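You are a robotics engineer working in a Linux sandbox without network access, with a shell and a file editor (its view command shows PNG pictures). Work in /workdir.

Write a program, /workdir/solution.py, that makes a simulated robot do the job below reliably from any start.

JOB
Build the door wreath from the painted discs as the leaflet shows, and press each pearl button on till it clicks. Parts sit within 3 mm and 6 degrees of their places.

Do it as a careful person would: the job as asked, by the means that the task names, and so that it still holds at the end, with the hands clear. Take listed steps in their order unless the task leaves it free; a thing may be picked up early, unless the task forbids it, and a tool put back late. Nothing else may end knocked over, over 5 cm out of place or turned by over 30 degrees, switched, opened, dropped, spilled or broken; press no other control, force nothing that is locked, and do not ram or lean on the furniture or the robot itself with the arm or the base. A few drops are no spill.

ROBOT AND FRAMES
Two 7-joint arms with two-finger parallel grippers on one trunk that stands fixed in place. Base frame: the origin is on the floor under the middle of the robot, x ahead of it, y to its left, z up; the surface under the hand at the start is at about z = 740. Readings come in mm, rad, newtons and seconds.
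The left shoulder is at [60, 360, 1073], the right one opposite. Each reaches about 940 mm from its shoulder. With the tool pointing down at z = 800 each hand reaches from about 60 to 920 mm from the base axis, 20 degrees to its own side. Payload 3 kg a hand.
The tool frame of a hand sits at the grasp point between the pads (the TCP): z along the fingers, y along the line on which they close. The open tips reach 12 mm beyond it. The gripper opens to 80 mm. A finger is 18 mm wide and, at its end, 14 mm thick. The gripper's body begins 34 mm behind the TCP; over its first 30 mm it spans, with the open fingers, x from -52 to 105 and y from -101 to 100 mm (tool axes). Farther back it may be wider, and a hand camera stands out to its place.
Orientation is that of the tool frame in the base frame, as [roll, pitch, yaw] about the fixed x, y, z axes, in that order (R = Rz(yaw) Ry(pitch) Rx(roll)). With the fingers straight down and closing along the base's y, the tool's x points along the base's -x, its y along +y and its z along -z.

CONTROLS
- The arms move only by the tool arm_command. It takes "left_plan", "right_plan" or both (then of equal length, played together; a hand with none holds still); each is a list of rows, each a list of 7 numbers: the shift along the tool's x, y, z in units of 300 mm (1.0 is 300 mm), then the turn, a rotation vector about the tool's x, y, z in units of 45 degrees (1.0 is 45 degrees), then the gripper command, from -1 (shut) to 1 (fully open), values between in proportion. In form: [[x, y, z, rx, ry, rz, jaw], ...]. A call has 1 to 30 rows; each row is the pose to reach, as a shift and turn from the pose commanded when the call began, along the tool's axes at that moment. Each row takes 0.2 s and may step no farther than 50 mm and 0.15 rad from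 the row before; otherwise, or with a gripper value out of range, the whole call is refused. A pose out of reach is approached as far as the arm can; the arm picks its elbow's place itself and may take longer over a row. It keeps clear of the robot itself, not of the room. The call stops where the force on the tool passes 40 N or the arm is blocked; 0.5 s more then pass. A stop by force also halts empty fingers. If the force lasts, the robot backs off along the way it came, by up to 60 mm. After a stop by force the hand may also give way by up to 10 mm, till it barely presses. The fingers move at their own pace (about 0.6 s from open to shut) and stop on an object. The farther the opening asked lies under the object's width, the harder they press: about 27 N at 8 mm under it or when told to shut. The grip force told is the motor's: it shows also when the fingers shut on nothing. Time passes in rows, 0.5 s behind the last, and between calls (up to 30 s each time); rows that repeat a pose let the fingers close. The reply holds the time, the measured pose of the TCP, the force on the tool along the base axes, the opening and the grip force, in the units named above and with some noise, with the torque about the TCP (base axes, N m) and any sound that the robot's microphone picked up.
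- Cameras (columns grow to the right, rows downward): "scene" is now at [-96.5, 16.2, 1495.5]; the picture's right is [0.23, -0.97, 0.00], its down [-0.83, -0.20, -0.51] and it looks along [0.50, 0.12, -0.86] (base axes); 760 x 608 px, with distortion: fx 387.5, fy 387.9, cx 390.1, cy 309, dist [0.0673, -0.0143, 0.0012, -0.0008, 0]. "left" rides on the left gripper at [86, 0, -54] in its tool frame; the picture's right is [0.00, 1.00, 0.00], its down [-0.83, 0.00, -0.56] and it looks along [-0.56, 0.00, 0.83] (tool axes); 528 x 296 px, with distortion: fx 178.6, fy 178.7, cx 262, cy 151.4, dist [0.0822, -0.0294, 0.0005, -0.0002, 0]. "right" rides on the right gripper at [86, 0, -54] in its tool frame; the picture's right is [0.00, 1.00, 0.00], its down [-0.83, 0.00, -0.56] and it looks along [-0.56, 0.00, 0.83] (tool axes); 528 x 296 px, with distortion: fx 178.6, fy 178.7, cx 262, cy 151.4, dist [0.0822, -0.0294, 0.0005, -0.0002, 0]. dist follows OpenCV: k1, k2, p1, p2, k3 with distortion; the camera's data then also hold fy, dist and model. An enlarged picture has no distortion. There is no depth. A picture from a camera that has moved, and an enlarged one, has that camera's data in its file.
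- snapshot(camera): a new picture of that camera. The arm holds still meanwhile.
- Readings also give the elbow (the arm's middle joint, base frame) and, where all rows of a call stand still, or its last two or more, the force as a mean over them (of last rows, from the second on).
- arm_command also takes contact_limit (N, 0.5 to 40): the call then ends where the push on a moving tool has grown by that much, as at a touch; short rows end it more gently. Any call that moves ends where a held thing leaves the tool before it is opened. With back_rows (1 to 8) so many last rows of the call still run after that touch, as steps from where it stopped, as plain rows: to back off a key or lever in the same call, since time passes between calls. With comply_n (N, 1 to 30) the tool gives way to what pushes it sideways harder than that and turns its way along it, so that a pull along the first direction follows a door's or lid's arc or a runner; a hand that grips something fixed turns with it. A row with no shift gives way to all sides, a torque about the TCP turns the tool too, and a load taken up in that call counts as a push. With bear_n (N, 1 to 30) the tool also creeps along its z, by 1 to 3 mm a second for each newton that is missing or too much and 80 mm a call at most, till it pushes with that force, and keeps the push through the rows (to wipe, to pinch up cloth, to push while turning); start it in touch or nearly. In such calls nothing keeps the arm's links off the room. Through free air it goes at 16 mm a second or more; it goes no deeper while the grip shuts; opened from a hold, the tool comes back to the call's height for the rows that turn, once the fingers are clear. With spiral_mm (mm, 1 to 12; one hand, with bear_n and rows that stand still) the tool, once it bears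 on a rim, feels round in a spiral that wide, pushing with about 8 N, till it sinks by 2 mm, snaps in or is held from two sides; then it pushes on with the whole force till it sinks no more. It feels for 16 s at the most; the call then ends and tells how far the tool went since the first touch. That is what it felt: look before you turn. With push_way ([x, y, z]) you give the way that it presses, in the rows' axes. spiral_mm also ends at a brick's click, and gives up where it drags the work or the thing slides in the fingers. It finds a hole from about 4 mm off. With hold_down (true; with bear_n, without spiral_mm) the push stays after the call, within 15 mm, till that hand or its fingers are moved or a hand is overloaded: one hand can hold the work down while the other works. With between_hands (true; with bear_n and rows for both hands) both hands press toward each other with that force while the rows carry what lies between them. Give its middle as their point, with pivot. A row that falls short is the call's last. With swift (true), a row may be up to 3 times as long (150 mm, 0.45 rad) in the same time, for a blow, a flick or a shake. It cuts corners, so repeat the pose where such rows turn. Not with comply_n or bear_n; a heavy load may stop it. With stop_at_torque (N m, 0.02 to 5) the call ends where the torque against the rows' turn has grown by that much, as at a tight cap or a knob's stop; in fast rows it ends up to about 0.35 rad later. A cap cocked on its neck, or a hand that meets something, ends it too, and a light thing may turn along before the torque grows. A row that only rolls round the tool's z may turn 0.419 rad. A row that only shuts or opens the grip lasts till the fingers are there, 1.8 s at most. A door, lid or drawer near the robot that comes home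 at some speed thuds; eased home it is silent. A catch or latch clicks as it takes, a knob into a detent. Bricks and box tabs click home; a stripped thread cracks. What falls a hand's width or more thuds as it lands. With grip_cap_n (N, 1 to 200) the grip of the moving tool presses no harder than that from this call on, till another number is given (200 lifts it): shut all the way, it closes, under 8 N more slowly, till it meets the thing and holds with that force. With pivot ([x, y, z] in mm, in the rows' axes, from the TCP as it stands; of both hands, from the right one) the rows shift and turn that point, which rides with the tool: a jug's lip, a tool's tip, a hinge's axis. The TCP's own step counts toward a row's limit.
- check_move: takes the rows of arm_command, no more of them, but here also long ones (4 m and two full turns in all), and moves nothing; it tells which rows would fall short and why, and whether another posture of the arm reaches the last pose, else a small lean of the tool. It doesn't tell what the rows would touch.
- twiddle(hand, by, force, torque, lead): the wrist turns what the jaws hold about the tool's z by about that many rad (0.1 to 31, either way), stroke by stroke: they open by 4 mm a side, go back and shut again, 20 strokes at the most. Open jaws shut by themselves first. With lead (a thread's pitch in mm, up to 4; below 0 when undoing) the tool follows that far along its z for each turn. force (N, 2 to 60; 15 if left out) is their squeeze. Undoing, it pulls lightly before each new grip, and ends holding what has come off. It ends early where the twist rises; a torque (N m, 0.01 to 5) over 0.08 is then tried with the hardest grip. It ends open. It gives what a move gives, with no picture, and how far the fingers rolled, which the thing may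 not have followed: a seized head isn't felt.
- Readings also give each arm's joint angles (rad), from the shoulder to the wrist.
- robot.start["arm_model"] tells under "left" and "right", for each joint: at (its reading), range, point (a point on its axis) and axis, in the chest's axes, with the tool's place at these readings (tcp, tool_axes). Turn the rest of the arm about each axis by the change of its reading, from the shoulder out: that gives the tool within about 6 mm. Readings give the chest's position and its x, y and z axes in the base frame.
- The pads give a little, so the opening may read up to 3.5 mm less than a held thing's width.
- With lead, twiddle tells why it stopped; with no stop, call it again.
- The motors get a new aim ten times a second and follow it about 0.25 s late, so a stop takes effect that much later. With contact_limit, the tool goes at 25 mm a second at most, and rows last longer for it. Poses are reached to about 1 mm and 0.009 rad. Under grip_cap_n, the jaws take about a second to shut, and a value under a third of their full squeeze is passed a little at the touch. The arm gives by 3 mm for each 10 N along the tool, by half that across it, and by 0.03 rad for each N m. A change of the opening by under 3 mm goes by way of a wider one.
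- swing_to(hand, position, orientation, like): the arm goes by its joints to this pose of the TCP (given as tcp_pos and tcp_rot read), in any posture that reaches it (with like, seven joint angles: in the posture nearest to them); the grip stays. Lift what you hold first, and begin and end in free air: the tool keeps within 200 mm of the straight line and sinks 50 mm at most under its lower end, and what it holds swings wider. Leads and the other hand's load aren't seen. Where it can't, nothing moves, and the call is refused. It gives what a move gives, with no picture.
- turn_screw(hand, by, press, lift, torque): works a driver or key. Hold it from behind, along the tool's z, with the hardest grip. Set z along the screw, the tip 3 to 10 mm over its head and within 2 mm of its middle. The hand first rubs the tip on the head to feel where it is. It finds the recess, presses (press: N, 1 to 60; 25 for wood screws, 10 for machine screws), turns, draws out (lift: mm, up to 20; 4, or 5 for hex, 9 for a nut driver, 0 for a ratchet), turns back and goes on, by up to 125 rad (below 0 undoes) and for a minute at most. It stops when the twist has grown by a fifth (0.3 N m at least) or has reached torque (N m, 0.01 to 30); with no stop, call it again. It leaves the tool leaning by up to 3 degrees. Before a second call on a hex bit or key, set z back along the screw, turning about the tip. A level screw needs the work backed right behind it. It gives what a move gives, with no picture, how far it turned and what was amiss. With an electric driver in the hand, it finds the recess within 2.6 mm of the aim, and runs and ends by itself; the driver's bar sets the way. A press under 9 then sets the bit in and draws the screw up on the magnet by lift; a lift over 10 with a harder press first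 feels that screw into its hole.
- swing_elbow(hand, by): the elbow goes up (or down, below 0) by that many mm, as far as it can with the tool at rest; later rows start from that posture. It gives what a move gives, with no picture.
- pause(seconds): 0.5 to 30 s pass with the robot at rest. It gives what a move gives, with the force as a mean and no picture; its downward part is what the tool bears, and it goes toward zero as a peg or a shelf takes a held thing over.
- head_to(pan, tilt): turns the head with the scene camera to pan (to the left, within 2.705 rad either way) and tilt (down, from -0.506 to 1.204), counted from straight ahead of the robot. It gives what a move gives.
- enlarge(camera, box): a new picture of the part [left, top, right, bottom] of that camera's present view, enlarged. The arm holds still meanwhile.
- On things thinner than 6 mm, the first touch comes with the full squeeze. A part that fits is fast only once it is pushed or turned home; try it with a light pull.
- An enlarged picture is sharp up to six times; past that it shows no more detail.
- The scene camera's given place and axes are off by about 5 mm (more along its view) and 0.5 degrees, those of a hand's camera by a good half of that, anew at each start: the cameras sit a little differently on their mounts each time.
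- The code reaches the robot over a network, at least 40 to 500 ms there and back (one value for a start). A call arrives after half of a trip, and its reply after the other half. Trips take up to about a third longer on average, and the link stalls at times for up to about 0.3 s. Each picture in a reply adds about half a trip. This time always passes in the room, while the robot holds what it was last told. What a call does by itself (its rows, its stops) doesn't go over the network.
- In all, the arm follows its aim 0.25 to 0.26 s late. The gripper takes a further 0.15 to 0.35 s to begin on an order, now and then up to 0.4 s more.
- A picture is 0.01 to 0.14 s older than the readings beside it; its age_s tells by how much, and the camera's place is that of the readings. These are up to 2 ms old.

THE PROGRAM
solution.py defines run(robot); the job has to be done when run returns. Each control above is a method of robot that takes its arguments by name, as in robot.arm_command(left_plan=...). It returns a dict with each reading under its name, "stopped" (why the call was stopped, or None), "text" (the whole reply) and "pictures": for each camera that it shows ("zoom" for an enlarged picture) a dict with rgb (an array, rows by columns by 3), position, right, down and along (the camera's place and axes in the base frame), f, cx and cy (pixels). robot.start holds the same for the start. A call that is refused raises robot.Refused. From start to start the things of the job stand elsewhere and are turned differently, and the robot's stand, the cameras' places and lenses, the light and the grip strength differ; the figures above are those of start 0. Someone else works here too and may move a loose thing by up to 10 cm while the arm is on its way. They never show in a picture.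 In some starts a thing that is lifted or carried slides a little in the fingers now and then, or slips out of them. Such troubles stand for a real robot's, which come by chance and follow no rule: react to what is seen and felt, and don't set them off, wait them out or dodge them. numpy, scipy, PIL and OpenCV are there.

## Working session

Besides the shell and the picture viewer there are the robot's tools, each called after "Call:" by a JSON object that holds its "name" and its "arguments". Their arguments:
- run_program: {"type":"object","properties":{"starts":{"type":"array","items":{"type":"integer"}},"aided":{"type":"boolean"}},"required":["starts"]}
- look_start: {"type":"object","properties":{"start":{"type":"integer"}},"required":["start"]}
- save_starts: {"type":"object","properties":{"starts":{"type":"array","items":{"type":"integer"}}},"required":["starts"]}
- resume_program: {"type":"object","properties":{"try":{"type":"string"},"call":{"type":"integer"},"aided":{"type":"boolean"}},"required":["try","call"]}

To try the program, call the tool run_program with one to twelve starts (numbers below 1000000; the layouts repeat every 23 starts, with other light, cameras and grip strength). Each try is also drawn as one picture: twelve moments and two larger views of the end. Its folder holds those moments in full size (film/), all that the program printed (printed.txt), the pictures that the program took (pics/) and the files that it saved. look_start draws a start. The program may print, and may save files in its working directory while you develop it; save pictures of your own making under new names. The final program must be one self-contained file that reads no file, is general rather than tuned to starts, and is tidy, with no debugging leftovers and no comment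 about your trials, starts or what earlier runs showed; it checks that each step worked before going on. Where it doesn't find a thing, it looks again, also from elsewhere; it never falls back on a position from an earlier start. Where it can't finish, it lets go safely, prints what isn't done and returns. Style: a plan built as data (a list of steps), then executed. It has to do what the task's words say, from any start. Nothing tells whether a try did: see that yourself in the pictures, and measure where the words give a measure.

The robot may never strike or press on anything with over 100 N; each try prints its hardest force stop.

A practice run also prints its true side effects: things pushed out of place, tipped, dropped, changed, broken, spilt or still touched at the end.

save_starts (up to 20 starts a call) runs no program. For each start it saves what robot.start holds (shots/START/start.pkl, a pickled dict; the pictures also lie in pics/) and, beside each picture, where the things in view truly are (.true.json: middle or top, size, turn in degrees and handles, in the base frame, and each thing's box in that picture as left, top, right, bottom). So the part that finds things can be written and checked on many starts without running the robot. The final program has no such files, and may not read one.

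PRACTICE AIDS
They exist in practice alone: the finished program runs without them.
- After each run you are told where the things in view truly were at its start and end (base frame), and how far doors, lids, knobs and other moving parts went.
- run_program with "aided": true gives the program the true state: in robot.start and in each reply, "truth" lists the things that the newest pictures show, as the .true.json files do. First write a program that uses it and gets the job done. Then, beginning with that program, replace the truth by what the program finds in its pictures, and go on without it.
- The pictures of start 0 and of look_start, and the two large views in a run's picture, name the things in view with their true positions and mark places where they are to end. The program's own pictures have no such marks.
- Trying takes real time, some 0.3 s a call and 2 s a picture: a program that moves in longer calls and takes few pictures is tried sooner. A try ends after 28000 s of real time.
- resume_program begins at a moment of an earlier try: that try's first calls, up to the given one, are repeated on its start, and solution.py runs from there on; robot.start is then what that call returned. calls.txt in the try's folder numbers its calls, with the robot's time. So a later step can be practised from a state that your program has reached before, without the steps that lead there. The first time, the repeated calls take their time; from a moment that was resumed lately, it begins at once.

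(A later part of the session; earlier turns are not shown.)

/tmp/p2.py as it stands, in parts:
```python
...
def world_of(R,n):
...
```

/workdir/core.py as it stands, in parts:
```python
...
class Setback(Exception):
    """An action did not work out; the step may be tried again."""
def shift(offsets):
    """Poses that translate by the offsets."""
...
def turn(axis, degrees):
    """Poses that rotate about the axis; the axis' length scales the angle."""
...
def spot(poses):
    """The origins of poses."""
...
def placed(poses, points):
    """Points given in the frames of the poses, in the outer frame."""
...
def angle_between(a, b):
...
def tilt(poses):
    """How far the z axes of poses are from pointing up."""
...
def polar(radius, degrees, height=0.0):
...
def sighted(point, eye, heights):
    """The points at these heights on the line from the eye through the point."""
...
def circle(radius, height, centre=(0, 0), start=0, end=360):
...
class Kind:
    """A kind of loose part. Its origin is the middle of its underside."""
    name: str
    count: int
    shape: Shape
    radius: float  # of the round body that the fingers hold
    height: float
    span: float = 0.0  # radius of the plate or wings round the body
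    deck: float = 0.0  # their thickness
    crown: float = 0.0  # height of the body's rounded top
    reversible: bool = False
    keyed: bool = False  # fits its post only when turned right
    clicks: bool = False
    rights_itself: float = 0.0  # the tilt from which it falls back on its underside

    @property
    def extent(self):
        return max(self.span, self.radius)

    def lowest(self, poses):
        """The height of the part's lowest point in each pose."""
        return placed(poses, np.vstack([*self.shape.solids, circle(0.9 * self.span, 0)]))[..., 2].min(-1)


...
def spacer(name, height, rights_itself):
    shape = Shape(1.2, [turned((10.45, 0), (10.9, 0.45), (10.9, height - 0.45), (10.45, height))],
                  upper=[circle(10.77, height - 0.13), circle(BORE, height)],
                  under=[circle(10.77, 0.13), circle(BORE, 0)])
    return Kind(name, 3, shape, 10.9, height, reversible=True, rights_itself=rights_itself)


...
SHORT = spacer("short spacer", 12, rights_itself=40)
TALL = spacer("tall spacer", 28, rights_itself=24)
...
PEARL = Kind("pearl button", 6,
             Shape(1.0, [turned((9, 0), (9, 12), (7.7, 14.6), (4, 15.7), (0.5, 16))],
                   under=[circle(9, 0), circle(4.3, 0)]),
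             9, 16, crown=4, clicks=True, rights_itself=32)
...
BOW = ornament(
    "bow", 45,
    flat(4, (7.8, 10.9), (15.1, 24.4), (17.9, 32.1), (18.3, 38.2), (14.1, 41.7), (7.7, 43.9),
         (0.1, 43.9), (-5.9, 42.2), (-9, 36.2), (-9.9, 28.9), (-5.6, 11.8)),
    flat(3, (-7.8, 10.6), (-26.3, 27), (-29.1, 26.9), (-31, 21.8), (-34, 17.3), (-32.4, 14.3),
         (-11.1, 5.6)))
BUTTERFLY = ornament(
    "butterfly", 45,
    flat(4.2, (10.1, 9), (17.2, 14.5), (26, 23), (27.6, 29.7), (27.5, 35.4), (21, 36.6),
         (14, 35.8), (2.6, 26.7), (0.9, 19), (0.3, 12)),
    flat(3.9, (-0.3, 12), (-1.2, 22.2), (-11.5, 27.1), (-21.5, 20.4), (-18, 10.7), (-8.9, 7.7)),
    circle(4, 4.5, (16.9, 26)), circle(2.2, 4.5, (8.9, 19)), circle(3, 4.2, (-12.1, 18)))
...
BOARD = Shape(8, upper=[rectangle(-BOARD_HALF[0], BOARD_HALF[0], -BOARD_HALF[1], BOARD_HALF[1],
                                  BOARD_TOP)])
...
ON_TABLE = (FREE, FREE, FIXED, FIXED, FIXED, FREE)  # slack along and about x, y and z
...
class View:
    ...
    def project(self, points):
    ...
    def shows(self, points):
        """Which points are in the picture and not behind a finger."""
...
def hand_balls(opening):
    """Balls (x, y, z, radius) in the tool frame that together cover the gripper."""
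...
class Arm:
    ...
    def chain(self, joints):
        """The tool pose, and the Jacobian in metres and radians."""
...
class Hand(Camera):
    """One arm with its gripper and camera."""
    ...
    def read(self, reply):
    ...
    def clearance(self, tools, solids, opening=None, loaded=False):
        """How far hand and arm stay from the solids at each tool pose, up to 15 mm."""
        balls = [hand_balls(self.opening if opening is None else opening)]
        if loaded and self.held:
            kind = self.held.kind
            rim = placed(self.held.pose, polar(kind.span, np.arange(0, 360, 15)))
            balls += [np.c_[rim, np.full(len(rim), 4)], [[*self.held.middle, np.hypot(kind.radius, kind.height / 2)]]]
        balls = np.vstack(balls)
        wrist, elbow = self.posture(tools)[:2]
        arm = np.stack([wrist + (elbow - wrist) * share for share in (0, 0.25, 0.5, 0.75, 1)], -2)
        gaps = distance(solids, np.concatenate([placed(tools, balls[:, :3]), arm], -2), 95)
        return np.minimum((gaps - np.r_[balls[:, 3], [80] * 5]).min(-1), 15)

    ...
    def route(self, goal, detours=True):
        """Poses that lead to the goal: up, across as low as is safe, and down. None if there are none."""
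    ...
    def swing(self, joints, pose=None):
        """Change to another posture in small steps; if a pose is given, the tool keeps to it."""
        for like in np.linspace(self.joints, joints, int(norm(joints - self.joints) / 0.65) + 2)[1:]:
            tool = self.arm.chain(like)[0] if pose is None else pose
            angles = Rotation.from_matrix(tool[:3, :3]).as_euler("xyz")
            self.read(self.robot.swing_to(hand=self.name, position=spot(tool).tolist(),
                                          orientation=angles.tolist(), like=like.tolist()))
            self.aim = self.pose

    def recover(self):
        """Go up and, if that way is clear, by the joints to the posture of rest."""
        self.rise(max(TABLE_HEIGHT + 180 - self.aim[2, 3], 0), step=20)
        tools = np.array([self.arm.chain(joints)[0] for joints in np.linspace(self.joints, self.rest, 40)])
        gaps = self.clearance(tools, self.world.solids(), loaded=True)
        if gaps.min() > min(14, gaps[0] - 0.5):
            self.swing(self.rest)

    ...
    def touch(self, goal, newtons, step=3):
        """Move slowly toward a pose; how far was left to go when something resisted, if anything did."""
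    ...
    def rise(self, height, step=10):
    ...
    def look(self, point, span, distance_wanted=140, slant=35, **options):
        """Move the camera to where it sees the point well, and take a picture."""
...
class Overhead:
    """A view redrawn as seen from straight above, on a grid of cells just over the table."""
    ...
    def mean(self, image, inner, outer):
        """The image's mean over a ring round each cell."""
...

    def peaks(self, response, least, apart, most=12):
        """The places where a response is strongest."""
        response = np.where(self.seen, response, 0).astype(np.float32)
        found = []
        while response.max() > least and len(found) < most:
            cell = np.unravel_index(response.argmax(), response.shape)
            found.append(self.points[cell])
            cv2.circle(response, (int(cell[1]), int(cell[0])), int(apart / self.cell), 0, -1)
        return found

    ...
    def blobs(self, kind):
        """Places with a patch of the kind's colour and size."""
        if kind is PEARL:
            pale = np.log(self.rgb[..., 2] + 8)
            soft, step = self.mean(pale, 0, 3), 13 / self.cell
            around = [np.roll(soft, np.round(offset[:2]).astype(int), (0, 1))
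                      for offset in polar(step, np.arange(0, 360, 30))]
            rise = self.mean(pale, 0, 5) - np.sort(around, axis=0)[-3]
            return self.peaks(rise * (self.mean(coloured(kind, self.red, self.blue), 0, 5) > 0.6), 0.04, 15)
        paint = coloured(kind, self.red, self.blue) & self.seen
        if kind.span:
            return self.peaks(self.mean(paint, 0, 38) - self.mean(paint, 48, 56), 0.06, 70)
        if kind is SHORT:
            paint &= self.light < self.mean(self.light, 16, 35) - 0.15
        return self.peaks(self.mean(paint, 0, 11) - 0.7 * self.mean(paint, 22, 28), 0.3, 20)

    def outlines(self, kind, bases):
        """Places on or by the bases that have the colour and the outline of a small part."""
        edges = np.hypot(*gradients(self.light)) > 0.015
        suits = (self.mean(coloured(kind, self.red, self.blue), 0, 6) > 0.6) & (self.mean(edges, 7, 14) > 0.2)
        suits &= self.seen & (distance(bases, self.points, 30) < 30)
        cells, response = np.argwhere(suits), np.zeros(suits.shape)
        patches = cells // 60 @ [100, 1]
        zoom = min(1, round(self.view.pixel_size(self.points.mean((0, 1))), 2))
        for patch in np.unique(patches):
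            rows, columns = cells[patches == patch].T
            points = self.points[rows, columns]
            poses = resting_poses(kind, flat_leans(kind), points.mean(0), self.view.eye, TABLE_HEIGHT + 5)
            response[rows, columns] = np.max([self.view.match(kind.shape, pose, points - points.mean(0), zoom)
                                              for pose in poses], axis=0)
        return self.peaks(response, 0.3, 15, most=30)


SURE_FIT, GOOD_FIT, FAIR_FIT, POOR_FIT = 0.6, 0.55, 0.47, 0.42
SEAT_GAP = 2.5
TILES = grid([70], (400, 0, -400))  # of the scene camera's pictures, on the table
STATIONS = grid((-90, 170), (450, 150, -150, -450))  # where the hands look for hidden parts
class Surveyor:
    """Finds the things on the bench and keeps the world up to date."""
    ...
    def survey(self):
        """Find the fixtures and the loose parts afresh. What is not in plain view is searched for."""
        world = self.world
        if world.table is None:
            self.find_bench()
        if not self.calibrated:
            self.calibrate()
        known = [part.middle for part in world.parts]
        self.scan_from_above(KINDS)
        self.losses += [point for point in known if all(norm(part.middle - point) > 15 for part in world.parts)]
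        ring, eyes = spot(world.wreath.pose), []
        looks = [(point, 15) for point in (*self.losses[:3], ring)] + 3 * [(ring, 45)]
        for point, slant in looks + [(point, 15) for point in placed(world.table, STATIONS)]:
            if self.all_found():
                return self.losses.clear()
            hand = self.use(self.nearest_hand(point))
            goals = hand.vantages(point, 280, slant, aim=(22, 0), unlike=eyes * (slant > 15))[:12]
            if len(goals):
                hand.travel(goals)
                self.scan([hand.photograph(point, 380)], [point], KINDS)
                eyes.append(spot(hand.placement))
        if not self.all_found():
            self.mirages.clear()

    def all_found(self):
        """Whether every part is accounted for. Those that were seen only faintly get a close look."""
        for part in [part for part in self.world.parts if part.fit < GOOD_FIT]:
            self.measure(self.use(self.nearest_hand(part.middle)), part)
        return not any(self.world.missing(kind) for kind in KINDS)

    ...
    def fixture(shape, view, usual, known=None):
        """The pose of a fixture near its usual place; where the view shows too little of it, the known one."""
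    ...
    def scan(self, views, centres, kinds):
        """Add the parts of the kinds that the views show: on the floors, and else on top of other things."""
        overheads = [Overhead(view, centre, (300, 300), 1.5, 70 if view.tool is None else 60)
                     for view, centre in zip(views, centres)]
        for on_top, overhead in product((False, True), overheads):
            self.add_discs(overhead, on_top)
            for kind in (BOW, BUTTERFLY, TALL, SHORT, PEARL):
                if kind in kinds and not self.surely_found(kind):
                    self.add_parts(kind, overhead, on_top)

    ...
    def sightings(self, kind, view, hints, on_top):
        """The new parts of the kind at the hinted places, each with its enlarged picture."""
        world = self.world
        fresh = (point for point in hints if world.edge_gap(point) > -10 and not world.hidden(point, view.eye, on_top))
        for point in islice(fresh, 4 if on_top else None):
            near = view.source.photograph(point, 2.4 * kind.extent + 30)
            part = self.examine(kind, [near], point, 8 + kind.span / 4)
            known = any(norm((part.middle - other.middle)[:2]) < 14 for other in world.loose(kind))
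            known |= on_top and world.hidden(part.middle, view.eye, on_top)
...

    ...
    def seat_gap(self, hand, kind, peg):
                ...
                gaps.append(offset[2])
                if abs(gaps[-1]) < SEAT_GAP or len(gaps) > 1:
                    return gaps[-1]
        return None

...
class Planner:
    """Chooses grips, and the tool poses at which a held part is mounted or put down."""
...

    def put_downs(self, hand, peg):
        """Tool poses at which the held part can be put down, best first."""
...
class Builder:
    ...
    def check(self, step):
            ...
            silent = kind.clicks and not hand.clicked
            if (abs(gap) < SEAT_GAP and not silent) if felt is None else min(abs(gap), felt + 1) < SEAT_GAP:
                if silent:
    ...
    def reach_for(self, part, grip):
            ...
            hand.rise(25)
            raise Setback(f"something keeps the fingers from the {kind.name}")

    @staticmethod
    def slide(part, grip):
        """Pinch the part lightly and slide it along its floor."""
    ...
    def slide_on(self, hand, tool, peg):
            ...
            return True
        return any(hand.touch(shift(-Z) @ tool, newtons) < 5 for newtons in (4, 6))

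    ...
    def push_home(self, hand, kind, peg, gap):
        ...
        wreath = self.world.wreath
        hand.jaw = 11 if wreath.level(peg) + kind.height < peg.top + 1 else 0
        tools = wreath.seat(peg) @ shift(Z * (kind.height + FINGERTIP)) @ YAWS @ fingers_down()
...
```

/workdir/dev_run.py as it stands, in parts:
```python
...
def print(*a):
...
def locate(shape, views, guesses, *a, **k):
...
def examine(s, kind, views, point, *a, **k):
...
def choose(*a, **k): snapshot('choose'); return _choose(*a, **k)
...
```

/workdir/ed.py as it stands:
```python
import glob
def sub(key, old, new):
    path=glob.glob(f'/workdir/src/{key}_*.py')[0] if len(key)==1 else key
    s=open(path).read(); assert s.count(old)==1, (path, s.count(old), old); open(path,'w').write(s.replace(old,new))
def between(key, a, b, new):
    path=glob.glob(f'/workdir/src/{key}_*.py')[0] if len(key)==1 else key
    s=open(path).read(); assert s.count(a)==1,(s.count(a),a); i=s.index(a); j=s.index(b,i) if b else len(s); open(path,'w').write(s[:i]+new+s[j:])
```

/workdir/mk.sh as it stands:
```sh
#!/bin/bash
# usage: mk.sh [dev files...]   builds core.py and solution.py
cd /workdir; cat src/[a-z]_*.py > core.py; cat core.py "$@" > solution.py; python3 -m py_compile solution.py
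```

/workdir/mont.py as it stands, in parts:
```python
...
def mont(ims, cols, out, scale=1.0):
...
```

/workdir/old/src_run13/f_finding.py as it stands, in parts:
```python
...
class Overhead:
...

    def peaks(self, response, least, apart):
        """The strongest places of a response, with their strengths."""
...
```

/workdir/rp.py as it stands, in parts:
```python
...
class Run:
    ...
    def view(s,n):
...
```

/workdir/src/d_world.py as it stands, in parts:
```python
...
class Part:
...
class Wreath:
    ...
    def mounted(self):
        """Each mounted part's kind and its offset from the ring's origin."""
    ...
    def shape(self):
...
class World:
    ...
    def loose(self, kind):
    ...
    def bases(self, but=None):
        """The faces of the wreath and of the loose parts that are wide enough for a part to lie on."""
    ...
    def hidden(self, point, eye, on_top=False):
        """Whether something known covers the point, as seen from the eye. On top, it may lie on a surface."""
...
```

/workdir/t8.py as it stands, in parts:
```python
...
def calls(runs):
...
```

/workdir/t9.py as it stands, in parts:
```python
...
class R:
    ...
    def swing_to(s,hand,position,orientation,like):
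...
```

View /workdir/v/a.png

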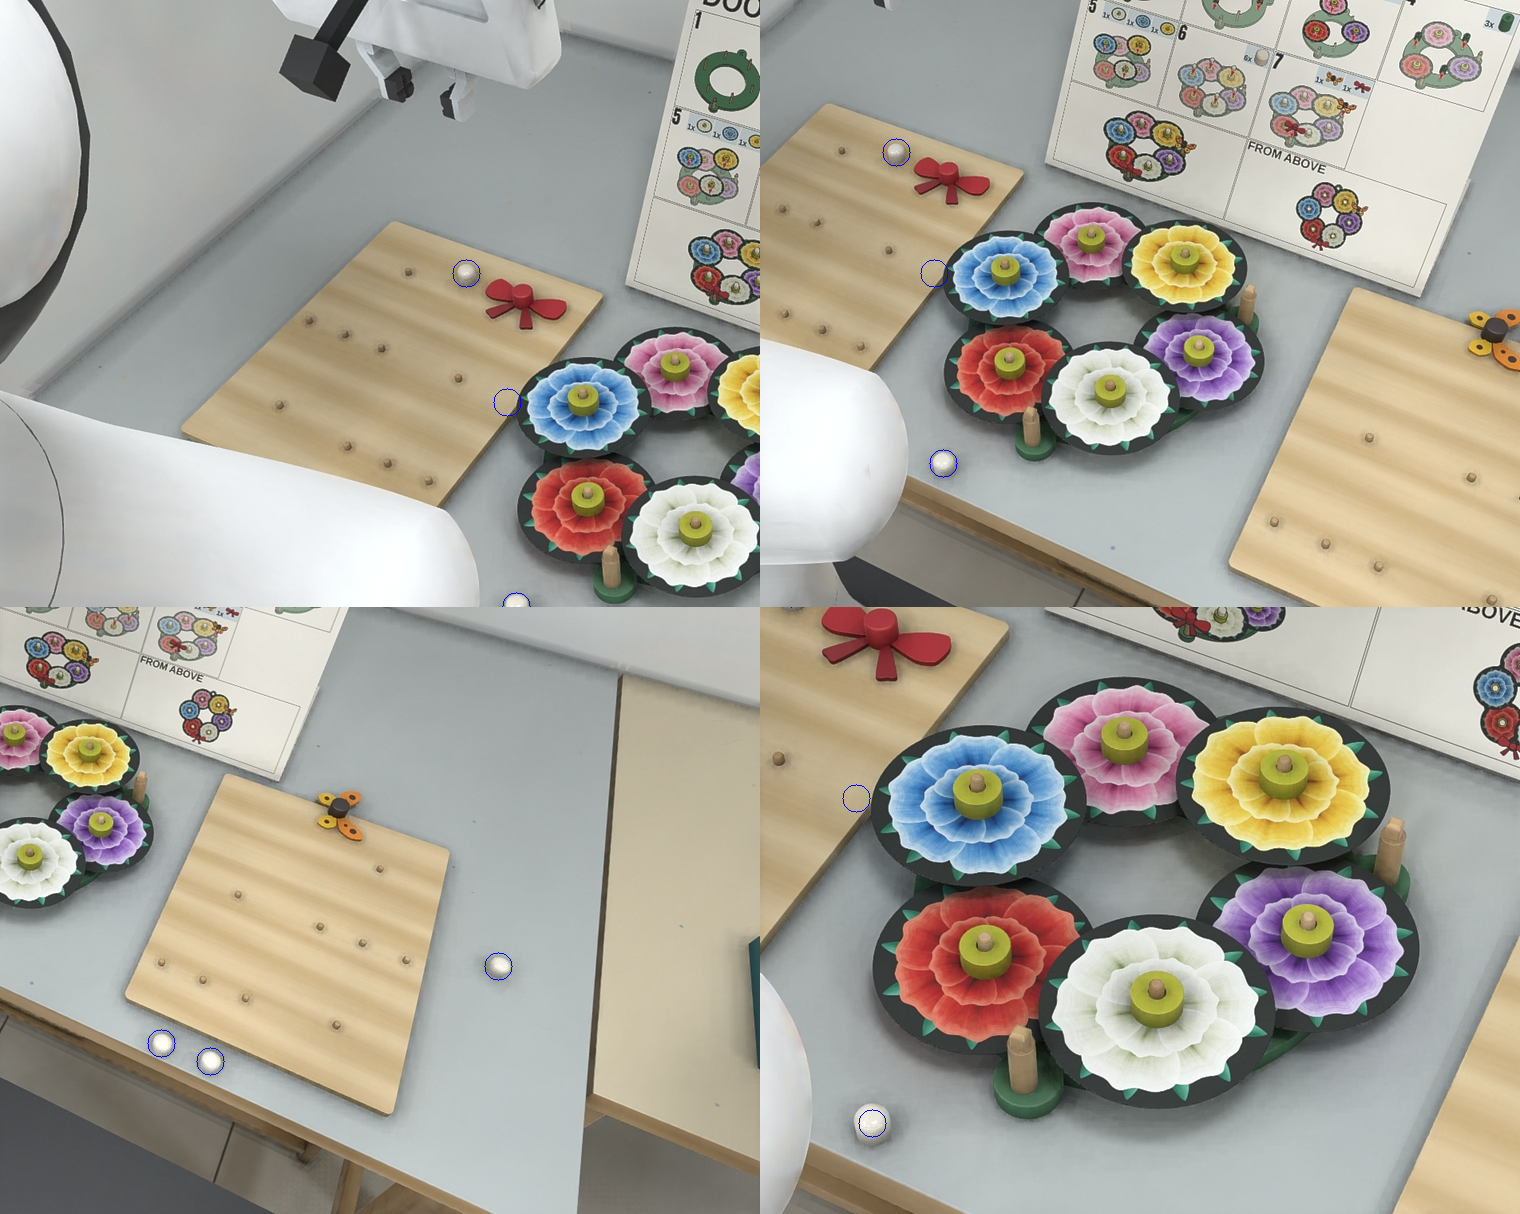

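```bash
cd /workdir && cat > /tmp/a8.py <<'E'
import sys; sys.path.insert(0,'/workdir'); sys.path.insert(0,'/tmp')
from rp import *
from p2 import world_of
R=Run('15.19'); W=world_of(R,641); P=np.array([264,436,748.])
ims=[]
for n in range(476,642):
    if R.calls[n][0]=='enlarge' and R.calls[n-1][0]!='enlarge' and R.calls[n][1]['camera']!='scene':
        v=R.view(n)
        if np.ptp(R.calls[n][1]['box'][::2])<200: continue
        if not v.shows(P[None])[0]: print(n,'not in view',v.eye); continue
        o=Overhead(v,P,(300,300),1.5,60); h=o.blobs(PEARL)
        print(n,v.eye,'slant',angle_between(v.eye-P,Z),len(h),[round(norm((p-P)[:2])) for p in h],'hidden',W.hidden(P,v.eye))
        im=np.ascontiguousarray(v.rgb[:,:,::-1]).astype(np.uint8); u=v.project(P[None])[0]; cv2.circle(im,(int(u[0]),int(u[1])),14,(255,0,0),1); ims.append(im)
mont(ims,3,'v/a.png',1)
E
python3 /tmp/a8.py
```

```text
505 not in view [ 398.    496.01 1027.12]
511 not in view [ 399.61  322.91 1014.42]
518 [619.99 394.51 954.21] slant 60.0846574545157 12 [387, 355, 290, 282, 372, 284, 376, 378, 329, 302, 241, 264] hidden False
527 not in view [600.5  265.49 980.82]
545 [384.8  175.39 981.32] slant 50.91406761580103 12 [358, 309, 119, 338, 75, 293, 373, 299, 5, 296, 372, 302] hidden False
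551 not in view [ 313.34  695.74 1018.32]
564 [ 375.78  470.77 1019.52] slant 23.32290111239197 12 [166, 194, 383, 78, 312, 300, 168, 75, 146, 263, 355, 325] hidden False
570 [ 315.55   93.44 1015.22] slant 52.3541560264857 12 [334, 74, 298, 313, 302, 297, 5, 228, 256, 149, 259, 276] hidden False
578 not in view [ 302.2  -168.71 1010.16]
591 not in view [ 578.15  777.66 1016.32]
606 not in view [ 562.9   462.34 1018.42]
613 not in view [ 563.02  152.5  1017.32]
621 not in view [ 569.27 -137.22 1006.05]
```

```bash
cd /workdir && cat > /tmp/e3.py <<'E'
import sys; sys.path.insert(0,'/workdir')
from ed import *
# hints
sub('f','def peaks(self, response, least, apart, most=12):','def peaks(self, response, least, apart):')
sub('f','len(found) < most:','len(found) < 60:')
sub('f','0.3, 15, most=30)','0.3, 15)')
sub('g','islice(fresh, 4 if on_top else None)','islice(fresh, 4 if on_top else 10)')
sub('f','''            return self.peaks(self.mean(paint, 0, 38) - self.mean(paint, 48, 56), 0.06, 70)
''','''            places = self.peaks(self.mean(paint, 0, 38) - self.mean(paint, 48, 56), 0.06, 70)
            painted = self.points[paint]
            return [painted[norm(painted - place, axis=1) < 60].mean(0) for place in places]
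''')
sub('g','point, 8 + kind.span / 4)','point, 26 if kind.keyed else 8 + kind.span / 4)')
sub('g','''        """Whether every part is accounted for. Those that were seen only faintly get a close look."""
        for part in [part for part in self.world.parts if part.fit < GOOD_FIT]:''','''        """Whether every part is accounted for. Those that were seen only faintly get a close look."""
        for part in [part for part in self.world.parts
                     if not part.measured and part.fit < GOOD_FIT + 0.1 * (tilt(part.pose) > 1)]:''')
sub('g','''        looks = [(point, 15) for point in (*self.losses[:3], ring)] + 3 * [(ring, 45)]
        for point, slant in looks + [(point, 15) for point in placed(world.table, STATIONS)]:''','''        close = [(ring, 15)] + 3 * [(ring, 45)]
        wide = [(point, 15) for point in placed(world.table, STATIONS)]
        looks = close + wide if world.wreath.mounted() else wide + close
        for point, slant in [(point, 15) for point in self.losses[:3]] + looks:''')
# swing
between('e','''        """Change to another posture in small steps''','''    def recover''','''        """Change toward another posture, as far as the arm can; if a pose is given, the tool keeps to it."""
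        for like in np.linspace(self.joints, joints, int(norm(joints - self.joints) / 0.65) + 2)[1:]:
            tool = self.arm.chain(like)[0] if pose is None else pose
            angles = Rotation.from_matrix(tool[:3, :3]).as_euler("xyz")
            try:
                self.read(self.robot.swing_to(hand=self.name, position=spot(tool).tolist(),
                                              orientation=angles.tolist(), like=like.tolist()))
            except self.robot.Refused:
                return
            self.aim = self.pose

''')
sub('i','''            raise Setback(f"something keeps the fingers from the {kind.name}")
''','''            raise Setback(f"something keeps the fingers from the {kind.name}")
        if hand.pose[2, 3] < tool[2, 3] - 0.8:
            hand.rise(tool[2, 3] - hand.pose[2, 3])
''')
sub('i','hand.jaw = 11 if','hand.jaw = 12 if')
sub('i','''        return any(hand.touch(shift(-Z) @ tool, newtons) < 5 for newtons in (4, 6))''','''        seated = any(hand.touch(shift(-Z) @ tool, newtons) < 5 for newtons in (4, 6))
        return seated or not hand.held.kind.span  # a spacer that binds slides down once it is let go''')
sub('b','''    rights_itself: float = 0.0  # the tilt from which it falls back on its underside
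''','''    rights_itself: float = 0.0  # the tilt from which it falls back on its underside
    leeway: float = 2.5  # how far over its seat it may be measured and count as home
''')
sub('b','reversible=True, rights_itself=rights_itself)','reversible=True, rights_itself=rights_itself, leeway=4)')
sub('g','SEAT_GAP = 2.5\n','')
sub('g','abs(gaps[-1]) < SEAT_GAP or','abs(gaps[-1]) < kind.leeway or')
sub('i','''            if (abs(gap) < SEAT_GAP and not silent) if felt is None else min(abs(gap), felt + 1) < SEAT_GAP:''','''            looks_home = abs(gap) < kind.leeway
            if (looks_home and not silent) if felt is None else (looks_home or felt < 1.5):''')
E
python3 /tmp/e3.py && ./mk.sh dev_run.py && cat > /tmp/m1.py <<'E'
import sys; sys.path.insert(0,'/workdir'); sys.path.insert(0,'/tmp')
import resource, tracemalloc, time
def rss(): return resource.getrusage(resource.RUSAGE_SELF).ru_maxrss//1024
from rp import *
from p2 import world_of
print('imports',rss())
R=Run('15.20'); W=world_of(R,90); print('run',rss())
rob=types.SimpleNamespace(start=R.start); H=[Hand(rob,s,W) for s in ('left','right')]; P=Planner(W,H)
tracemalloc.start()
def peak(name,f):
    tracemalloc.reset_peak(); t=time.process_time(); r=f(); print(name,'%d MB %.1fs'%(tracemalloc.get_traced_memory()[1]/1e6,time.process_time()-t)); return r
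for p in W.parts[::3]:
    peg={SHORT:RED_PEG,TALL:WHITE_PEG,PEARL:PINK_PEG,BOW:BOW_POST,BUTTERFLY:BUTTERFLY_POST}.get(p.kind,RED_PEG)
    g=peak('choose '+p.kind.name,lambda:P.choose(p,peg,H))
g.hand.held=Part(p.kind,g.hold); peak('put_downs',lambda:P.put_downs(g.hand,peg))
peak('route',lambda:g.hand.route(p.pose@inv(g.hold)@shift(-45*Z)))
n=[f[2][0] for f in R.fits if f[0]=='fixture'][-1]; v=peak('view',lambda:R.view(n))
o=peak('overhead',lambda:Overhead(v,spot(W.boards[1]),(300,300),1.5,70))
peak('blobs',lambda:o.blobs(PEARL)); peak('outlines',lambda:o.outlines(PEARL,W.bases()))
peak('ring',lambda:locate(W.wreath.shape(),[v],W.wreath.pose@turn(Z,np.arange(0,120,4)),120,4,ON_TABLE))
peak('fixture',lambda:Surveyor.fixture(BOARD,v,W.boards[1],W.boards[1]))
S=Surveyor.__new__(Surveyor); S.world=W
peak('examine',lambda:S.examine(BUTTERFLY,[v],W.loose(BUTTERFLY)[0].middle,26))
print(rss())
E
python3 /tmp/m1.py
```

```text
imports 90
run 153
choose bow 128 MB 2.5s
choose pink disc 114 MB 2.9s
choose short spacer 73 MB 2.2s
choose pearl button 80 MB 1.7s
choose tall spacer 92 MB 5.2s
choose white disc 127 MB 3.9s
choose pearl button 128 MB 4.4s
put_downs 21 MB 0.5s
route 1 MB 0.2s
view 23 MB 0.0s
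overhead 35 MB 0.1s
blobs 49 MB 0.0s
outlines 71 MB 5.5s
ring 68 MB 0.9s
fixture 73 MB 0.4s
examine 54 MB 1.7s
294
```

```bash
cd /workdir && python3 - <<'E'
from ed import *
sub('e','''        balls = [hand_balls(self.opening if opening is None else opening)]''','''        if len(tools) > 600:
            return np.concatenate([self.clearance(half, solids, opening, loaded) for half in np.array_split(tools, 2)])
        balls = [hand_balls(self.opening if opening is None else opening)]''')
E
./mk.sh dev_run.py; python3 /tmp/m1.py | head -9; cat > /tmp/a9.py <<'E'
import sys; sys.path.insert(0,'/workdir'); sys.path.insert(0,'/tmp')
from rp import *
from p2 import world_of
for key in ['15.%d'%i for i in (13,14,15,16,17,18,20,21,22)]+['12.%d'%i for i in range(8)]:
    R=Run(key); W=world_of(R,10**6); out=[]
    n0=R.worlds[0]['n']
    big=[n for n in range(1,n0) if R.calls[n][0]=='enlarge' and np.ptp(R.calls[n][1]['box'][::2])>215 and (R.calls[n][1]['camera']!='scene' or n>30)]
    for kind in (BOW,BUTTERFLY):
        T=[f[4] for f in R.fits if f[1]==kind.name and f[0] in('measure','sightings') and f[5]>0.65]
        if not T: continue
        true=spot(T[0]); offs=[]
        for n in big[-14:]:
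            v=R.view(n)
            if v.shows(true+polar(45,np.arange(0,360,45))).all() and angle_between(v.eye-true,Z)<58:
                h=Overhead(v,true,(200,200),1.5,70).blobs(kind)
                offs.append(min([round(norm((sighted(p,v.eye,true[2]+9)-true)[:2])) for p in h],default=-1))
        out.append((kind.name,offs))
    print(key,out)
E
python3 /tmp/a9.py
```

```text
imports 90
run 153
choose bow 10 MB 2.5s
choose pink disc 11 MB 2.8s
choose short spacer 11 MB 2.1s
choose pearl button 11 MB 1.7s
choose tall spacer 19 MB 4.6s
choose white disc 11 MB 3.5s
choose pearl button 11 MB 4.0s
15.13 [('bow', [5, 4, 8, 8]), ('butterfly', [2, 5, 4])]
15.14 [('bow', [5, 4]), ('butterfly', [-1, -1, 7])]
15.15 [('bow', [5]), ('butterfly', [1, 5])]
15.16 [('bow', [4, 8, 5]), ('butterfly', [1, 5])]
15.17 [('bow', [5, 8, 8]), ('butterfly', [4, 6, 5])]
15.18 [('bow', [6, 5, 6]), ('butterfly', [-1, 2, 6, 6])]
15.20 [('bow', [4, 5]), ('butterfly', [1, 6])]
15.21 [('bow', [5, 7]), ('butterfly', [2, 6, 5])]
15.22 [('bow', [6]), ('butterfly', [3, 5])]
12.0 [('bow', [5, 7, 7, 7]), ('butterfly', [3, 6, 6, 5])]
12.1 [('bow', [6, 8, 8]), ('butterfly', [20, 18, 19])]
12.2 [('bow', [7, 5, 7, 8, 7]), ('butterfly', [2, 5, 6, 5])]
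12.3 [('bow', [6, 8, 8]), ('butterfly', [3, 2, 5, 5])]
12.4 [('bow', [6, 8, 8, 8, 7, 3]), ('butterfly', [20, 17, 17])]
12.5 [('bow', []), ('butterfly', [])]
12.6 [('bow', [4, 5, 7, 7]), ('butterfly', [2, 6, 5])]
12.7 [('bow', [5, 7]), ('butterfly', [13, 1, 6, 6])]
```

```bash
cd /workdir && grep -H -B2 "held thing left" runs/0{08,09,10,11,12,13,14,15}_*/log.txt 2>/dev/null | grep -v FORCED | cut -c1-150 | tail -60
```

```text
runs/012_start1/log.txt-[306 483s]    pick width 20.2 held [-4.  -0.   9.8] lean 62 (0.1 cpu)
runs/012_start1/log.txt-[306 483s] put_down left
runs/012_start1/log.txt:[307 488s] STOPPED stopped in row 20 (left hand): the held thing left the tool; the commanded pose is now the measured one
runs/012_start1/log.txt:[307 488s] >>> picture 4, tall spacer at -30 degrees from the hanger: the left hand did not arrive: stopped in row 20 (left ha
--
runs/013_start4/log.txt-[199 332s]    touch left -0.0 off [-0.6  0.3 -0. ] limit 6 force [-0.2, -0.6, -0.5] (0.0 cpu)
runs/013_start4/log.txt-[202 337s]    pick width 20.9 held [-0.4 -0.   8. ] lean 0 (0.0 cpu)
runs/013_start4/log.txt:[203 342s] STOPPED stopped in row 16 (left hand): the held thing left the tool; the commanded pose is now the measured one
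runs/013_start4/log.txt:[203 342s] >>> picture 2, short spacer at 30 degrees from the hanger: the left hand did not arrive: stopped in row 16 (left ha
--
runs/013_start9/log.txt-[212 309s]    check_grip short spacer was [-0.3 -0.   8.3] moved [ 0.1  0.1 -0.8] turned [-0.  -0.9 -0. ] fit 0.75 w 21.0 TRUE
runs/013_start9/log.txt-[212 309s]    check_grip short spacer was [-0.3 -0.   8.3] moved [-0.4  0.1 -0.5] turned [ 0.  -1.8 -0. ] fit 0.75 w 21.0 TRUE
runs/013_start9/log.txt:[213 312s] STOPPED stopped in row 6 (left hand): the held thing left the tool; the commanded pose is now the measured one
runs/013_start9/log.txt-[213 312s] HEARD heard: thud
runs/013_start9/log.txt:[213 312s] >>> picture 2, short spacer at 150 degrees from the hanger: the left hand did not arrive: stopped in row 6 (left ha
--
runs/013_start9/log.txt-[617 926s]    touch left 0.4 off [ 0.8 -0.   0.4] limit 6 force [-0.4, 0.2, -0.5] (0.0 cpu)
runs/013_start9/log.txt-[620 930s]    pick width 24.4 held [0.5 0.  9. ] lean 0 (0.0 cpu)
runs/013_start9/log.txt:[621 934s] STOPPED stopped in row 12 (left hand): the held thing left the tool; the commanded pose is now the measured one
runs/013_start9/log.txt-[621 934s] HEARD heard: thud
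runs/013_start9/log.txt:[621 934s] >>> picture 3, red disc at 150 degrees from the hanger: the left hand did not arrive: stopped in row 12 (left hand)
--
runs/013_start9/log.txt-[688 1018s] >>> picture 3, red disc at 150 degrees from the hanger: the red disc does not go on
runs/013_start9/log.txt-[689 1021s] put_down left
runs/013_start9/log.txt:[690 1027s] STOPPED stopped in row 26 (left hand): the held thing left the tool; the commanded pose is now the measured one
runs/013_start9/log.txt-[690 1027s] HEARD heard: thud
runs/013_start9/log.txt:[690 1027s] >>> picture 3, red disc at 150 degrees from the hanger: the left hand did not arrive: stopped in row 26 (left hand
--
runs/013_start9/log.txt-[761 1125s] >>> picture 3, red disc at 150 degrees from the hanger: the red disc does not go on
runs/013_start9/log.txt-[762 1127s] put_down left
runs/013_start9/log.txt:[763 1134s] STOPPED stopped in row 28 (left hand): the held thing left the tool; the commanded pose is now the measured one
runs/013_start9/log.txt-[763 1134s] HEARD heard: thud
runs/013_start9/log.txt:[763 1134s] >>> picture 3, red disc at 150 degrees from the hanger: the left hand did not arrive: stopped in row 28 (left hand
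--
runs/014_start23/log.txt-[401 619s]    touch left 0.0 off [-0.8  0.3 -0.5] limit 6 force [-0.3, 0.2, -0.3] (0.0 cpu)
runs/014_start23/log.txt-[404 624s]    pick width 20.8 held [0.5 0.  6.3] lean 0 (0.0 cpu)
runs/014_start23/log.txt:[405 626s] STOPPED stopped in row 10 (right hand): the held thing left the tool; the commanded pose is now the measured one
runs/014_start23/log.txt:[405 626s] >>> picture 4, tall spacer at -30 degrees from the hanger: the right hand did not arrive: stopped in row 10 (right
--
runs/015_start16/log.txt-[394 843s]    confirm yellow disc moved [ 0.5 -0.2  0. ] turn 0.0 fit 0.71
runs/015_start16/log.txt-[396 848s]    touch left 0.0 off [ 0.6 -0.5  0.7] limit 6 force [0.3, -0.3, -0.8] (0.0 cpu)
runs/015_start16/log.txt:[399 853s] STOPPED stopped in row 6 (left hand): the held thing left the tool; the commanded pose is now the measured one
```

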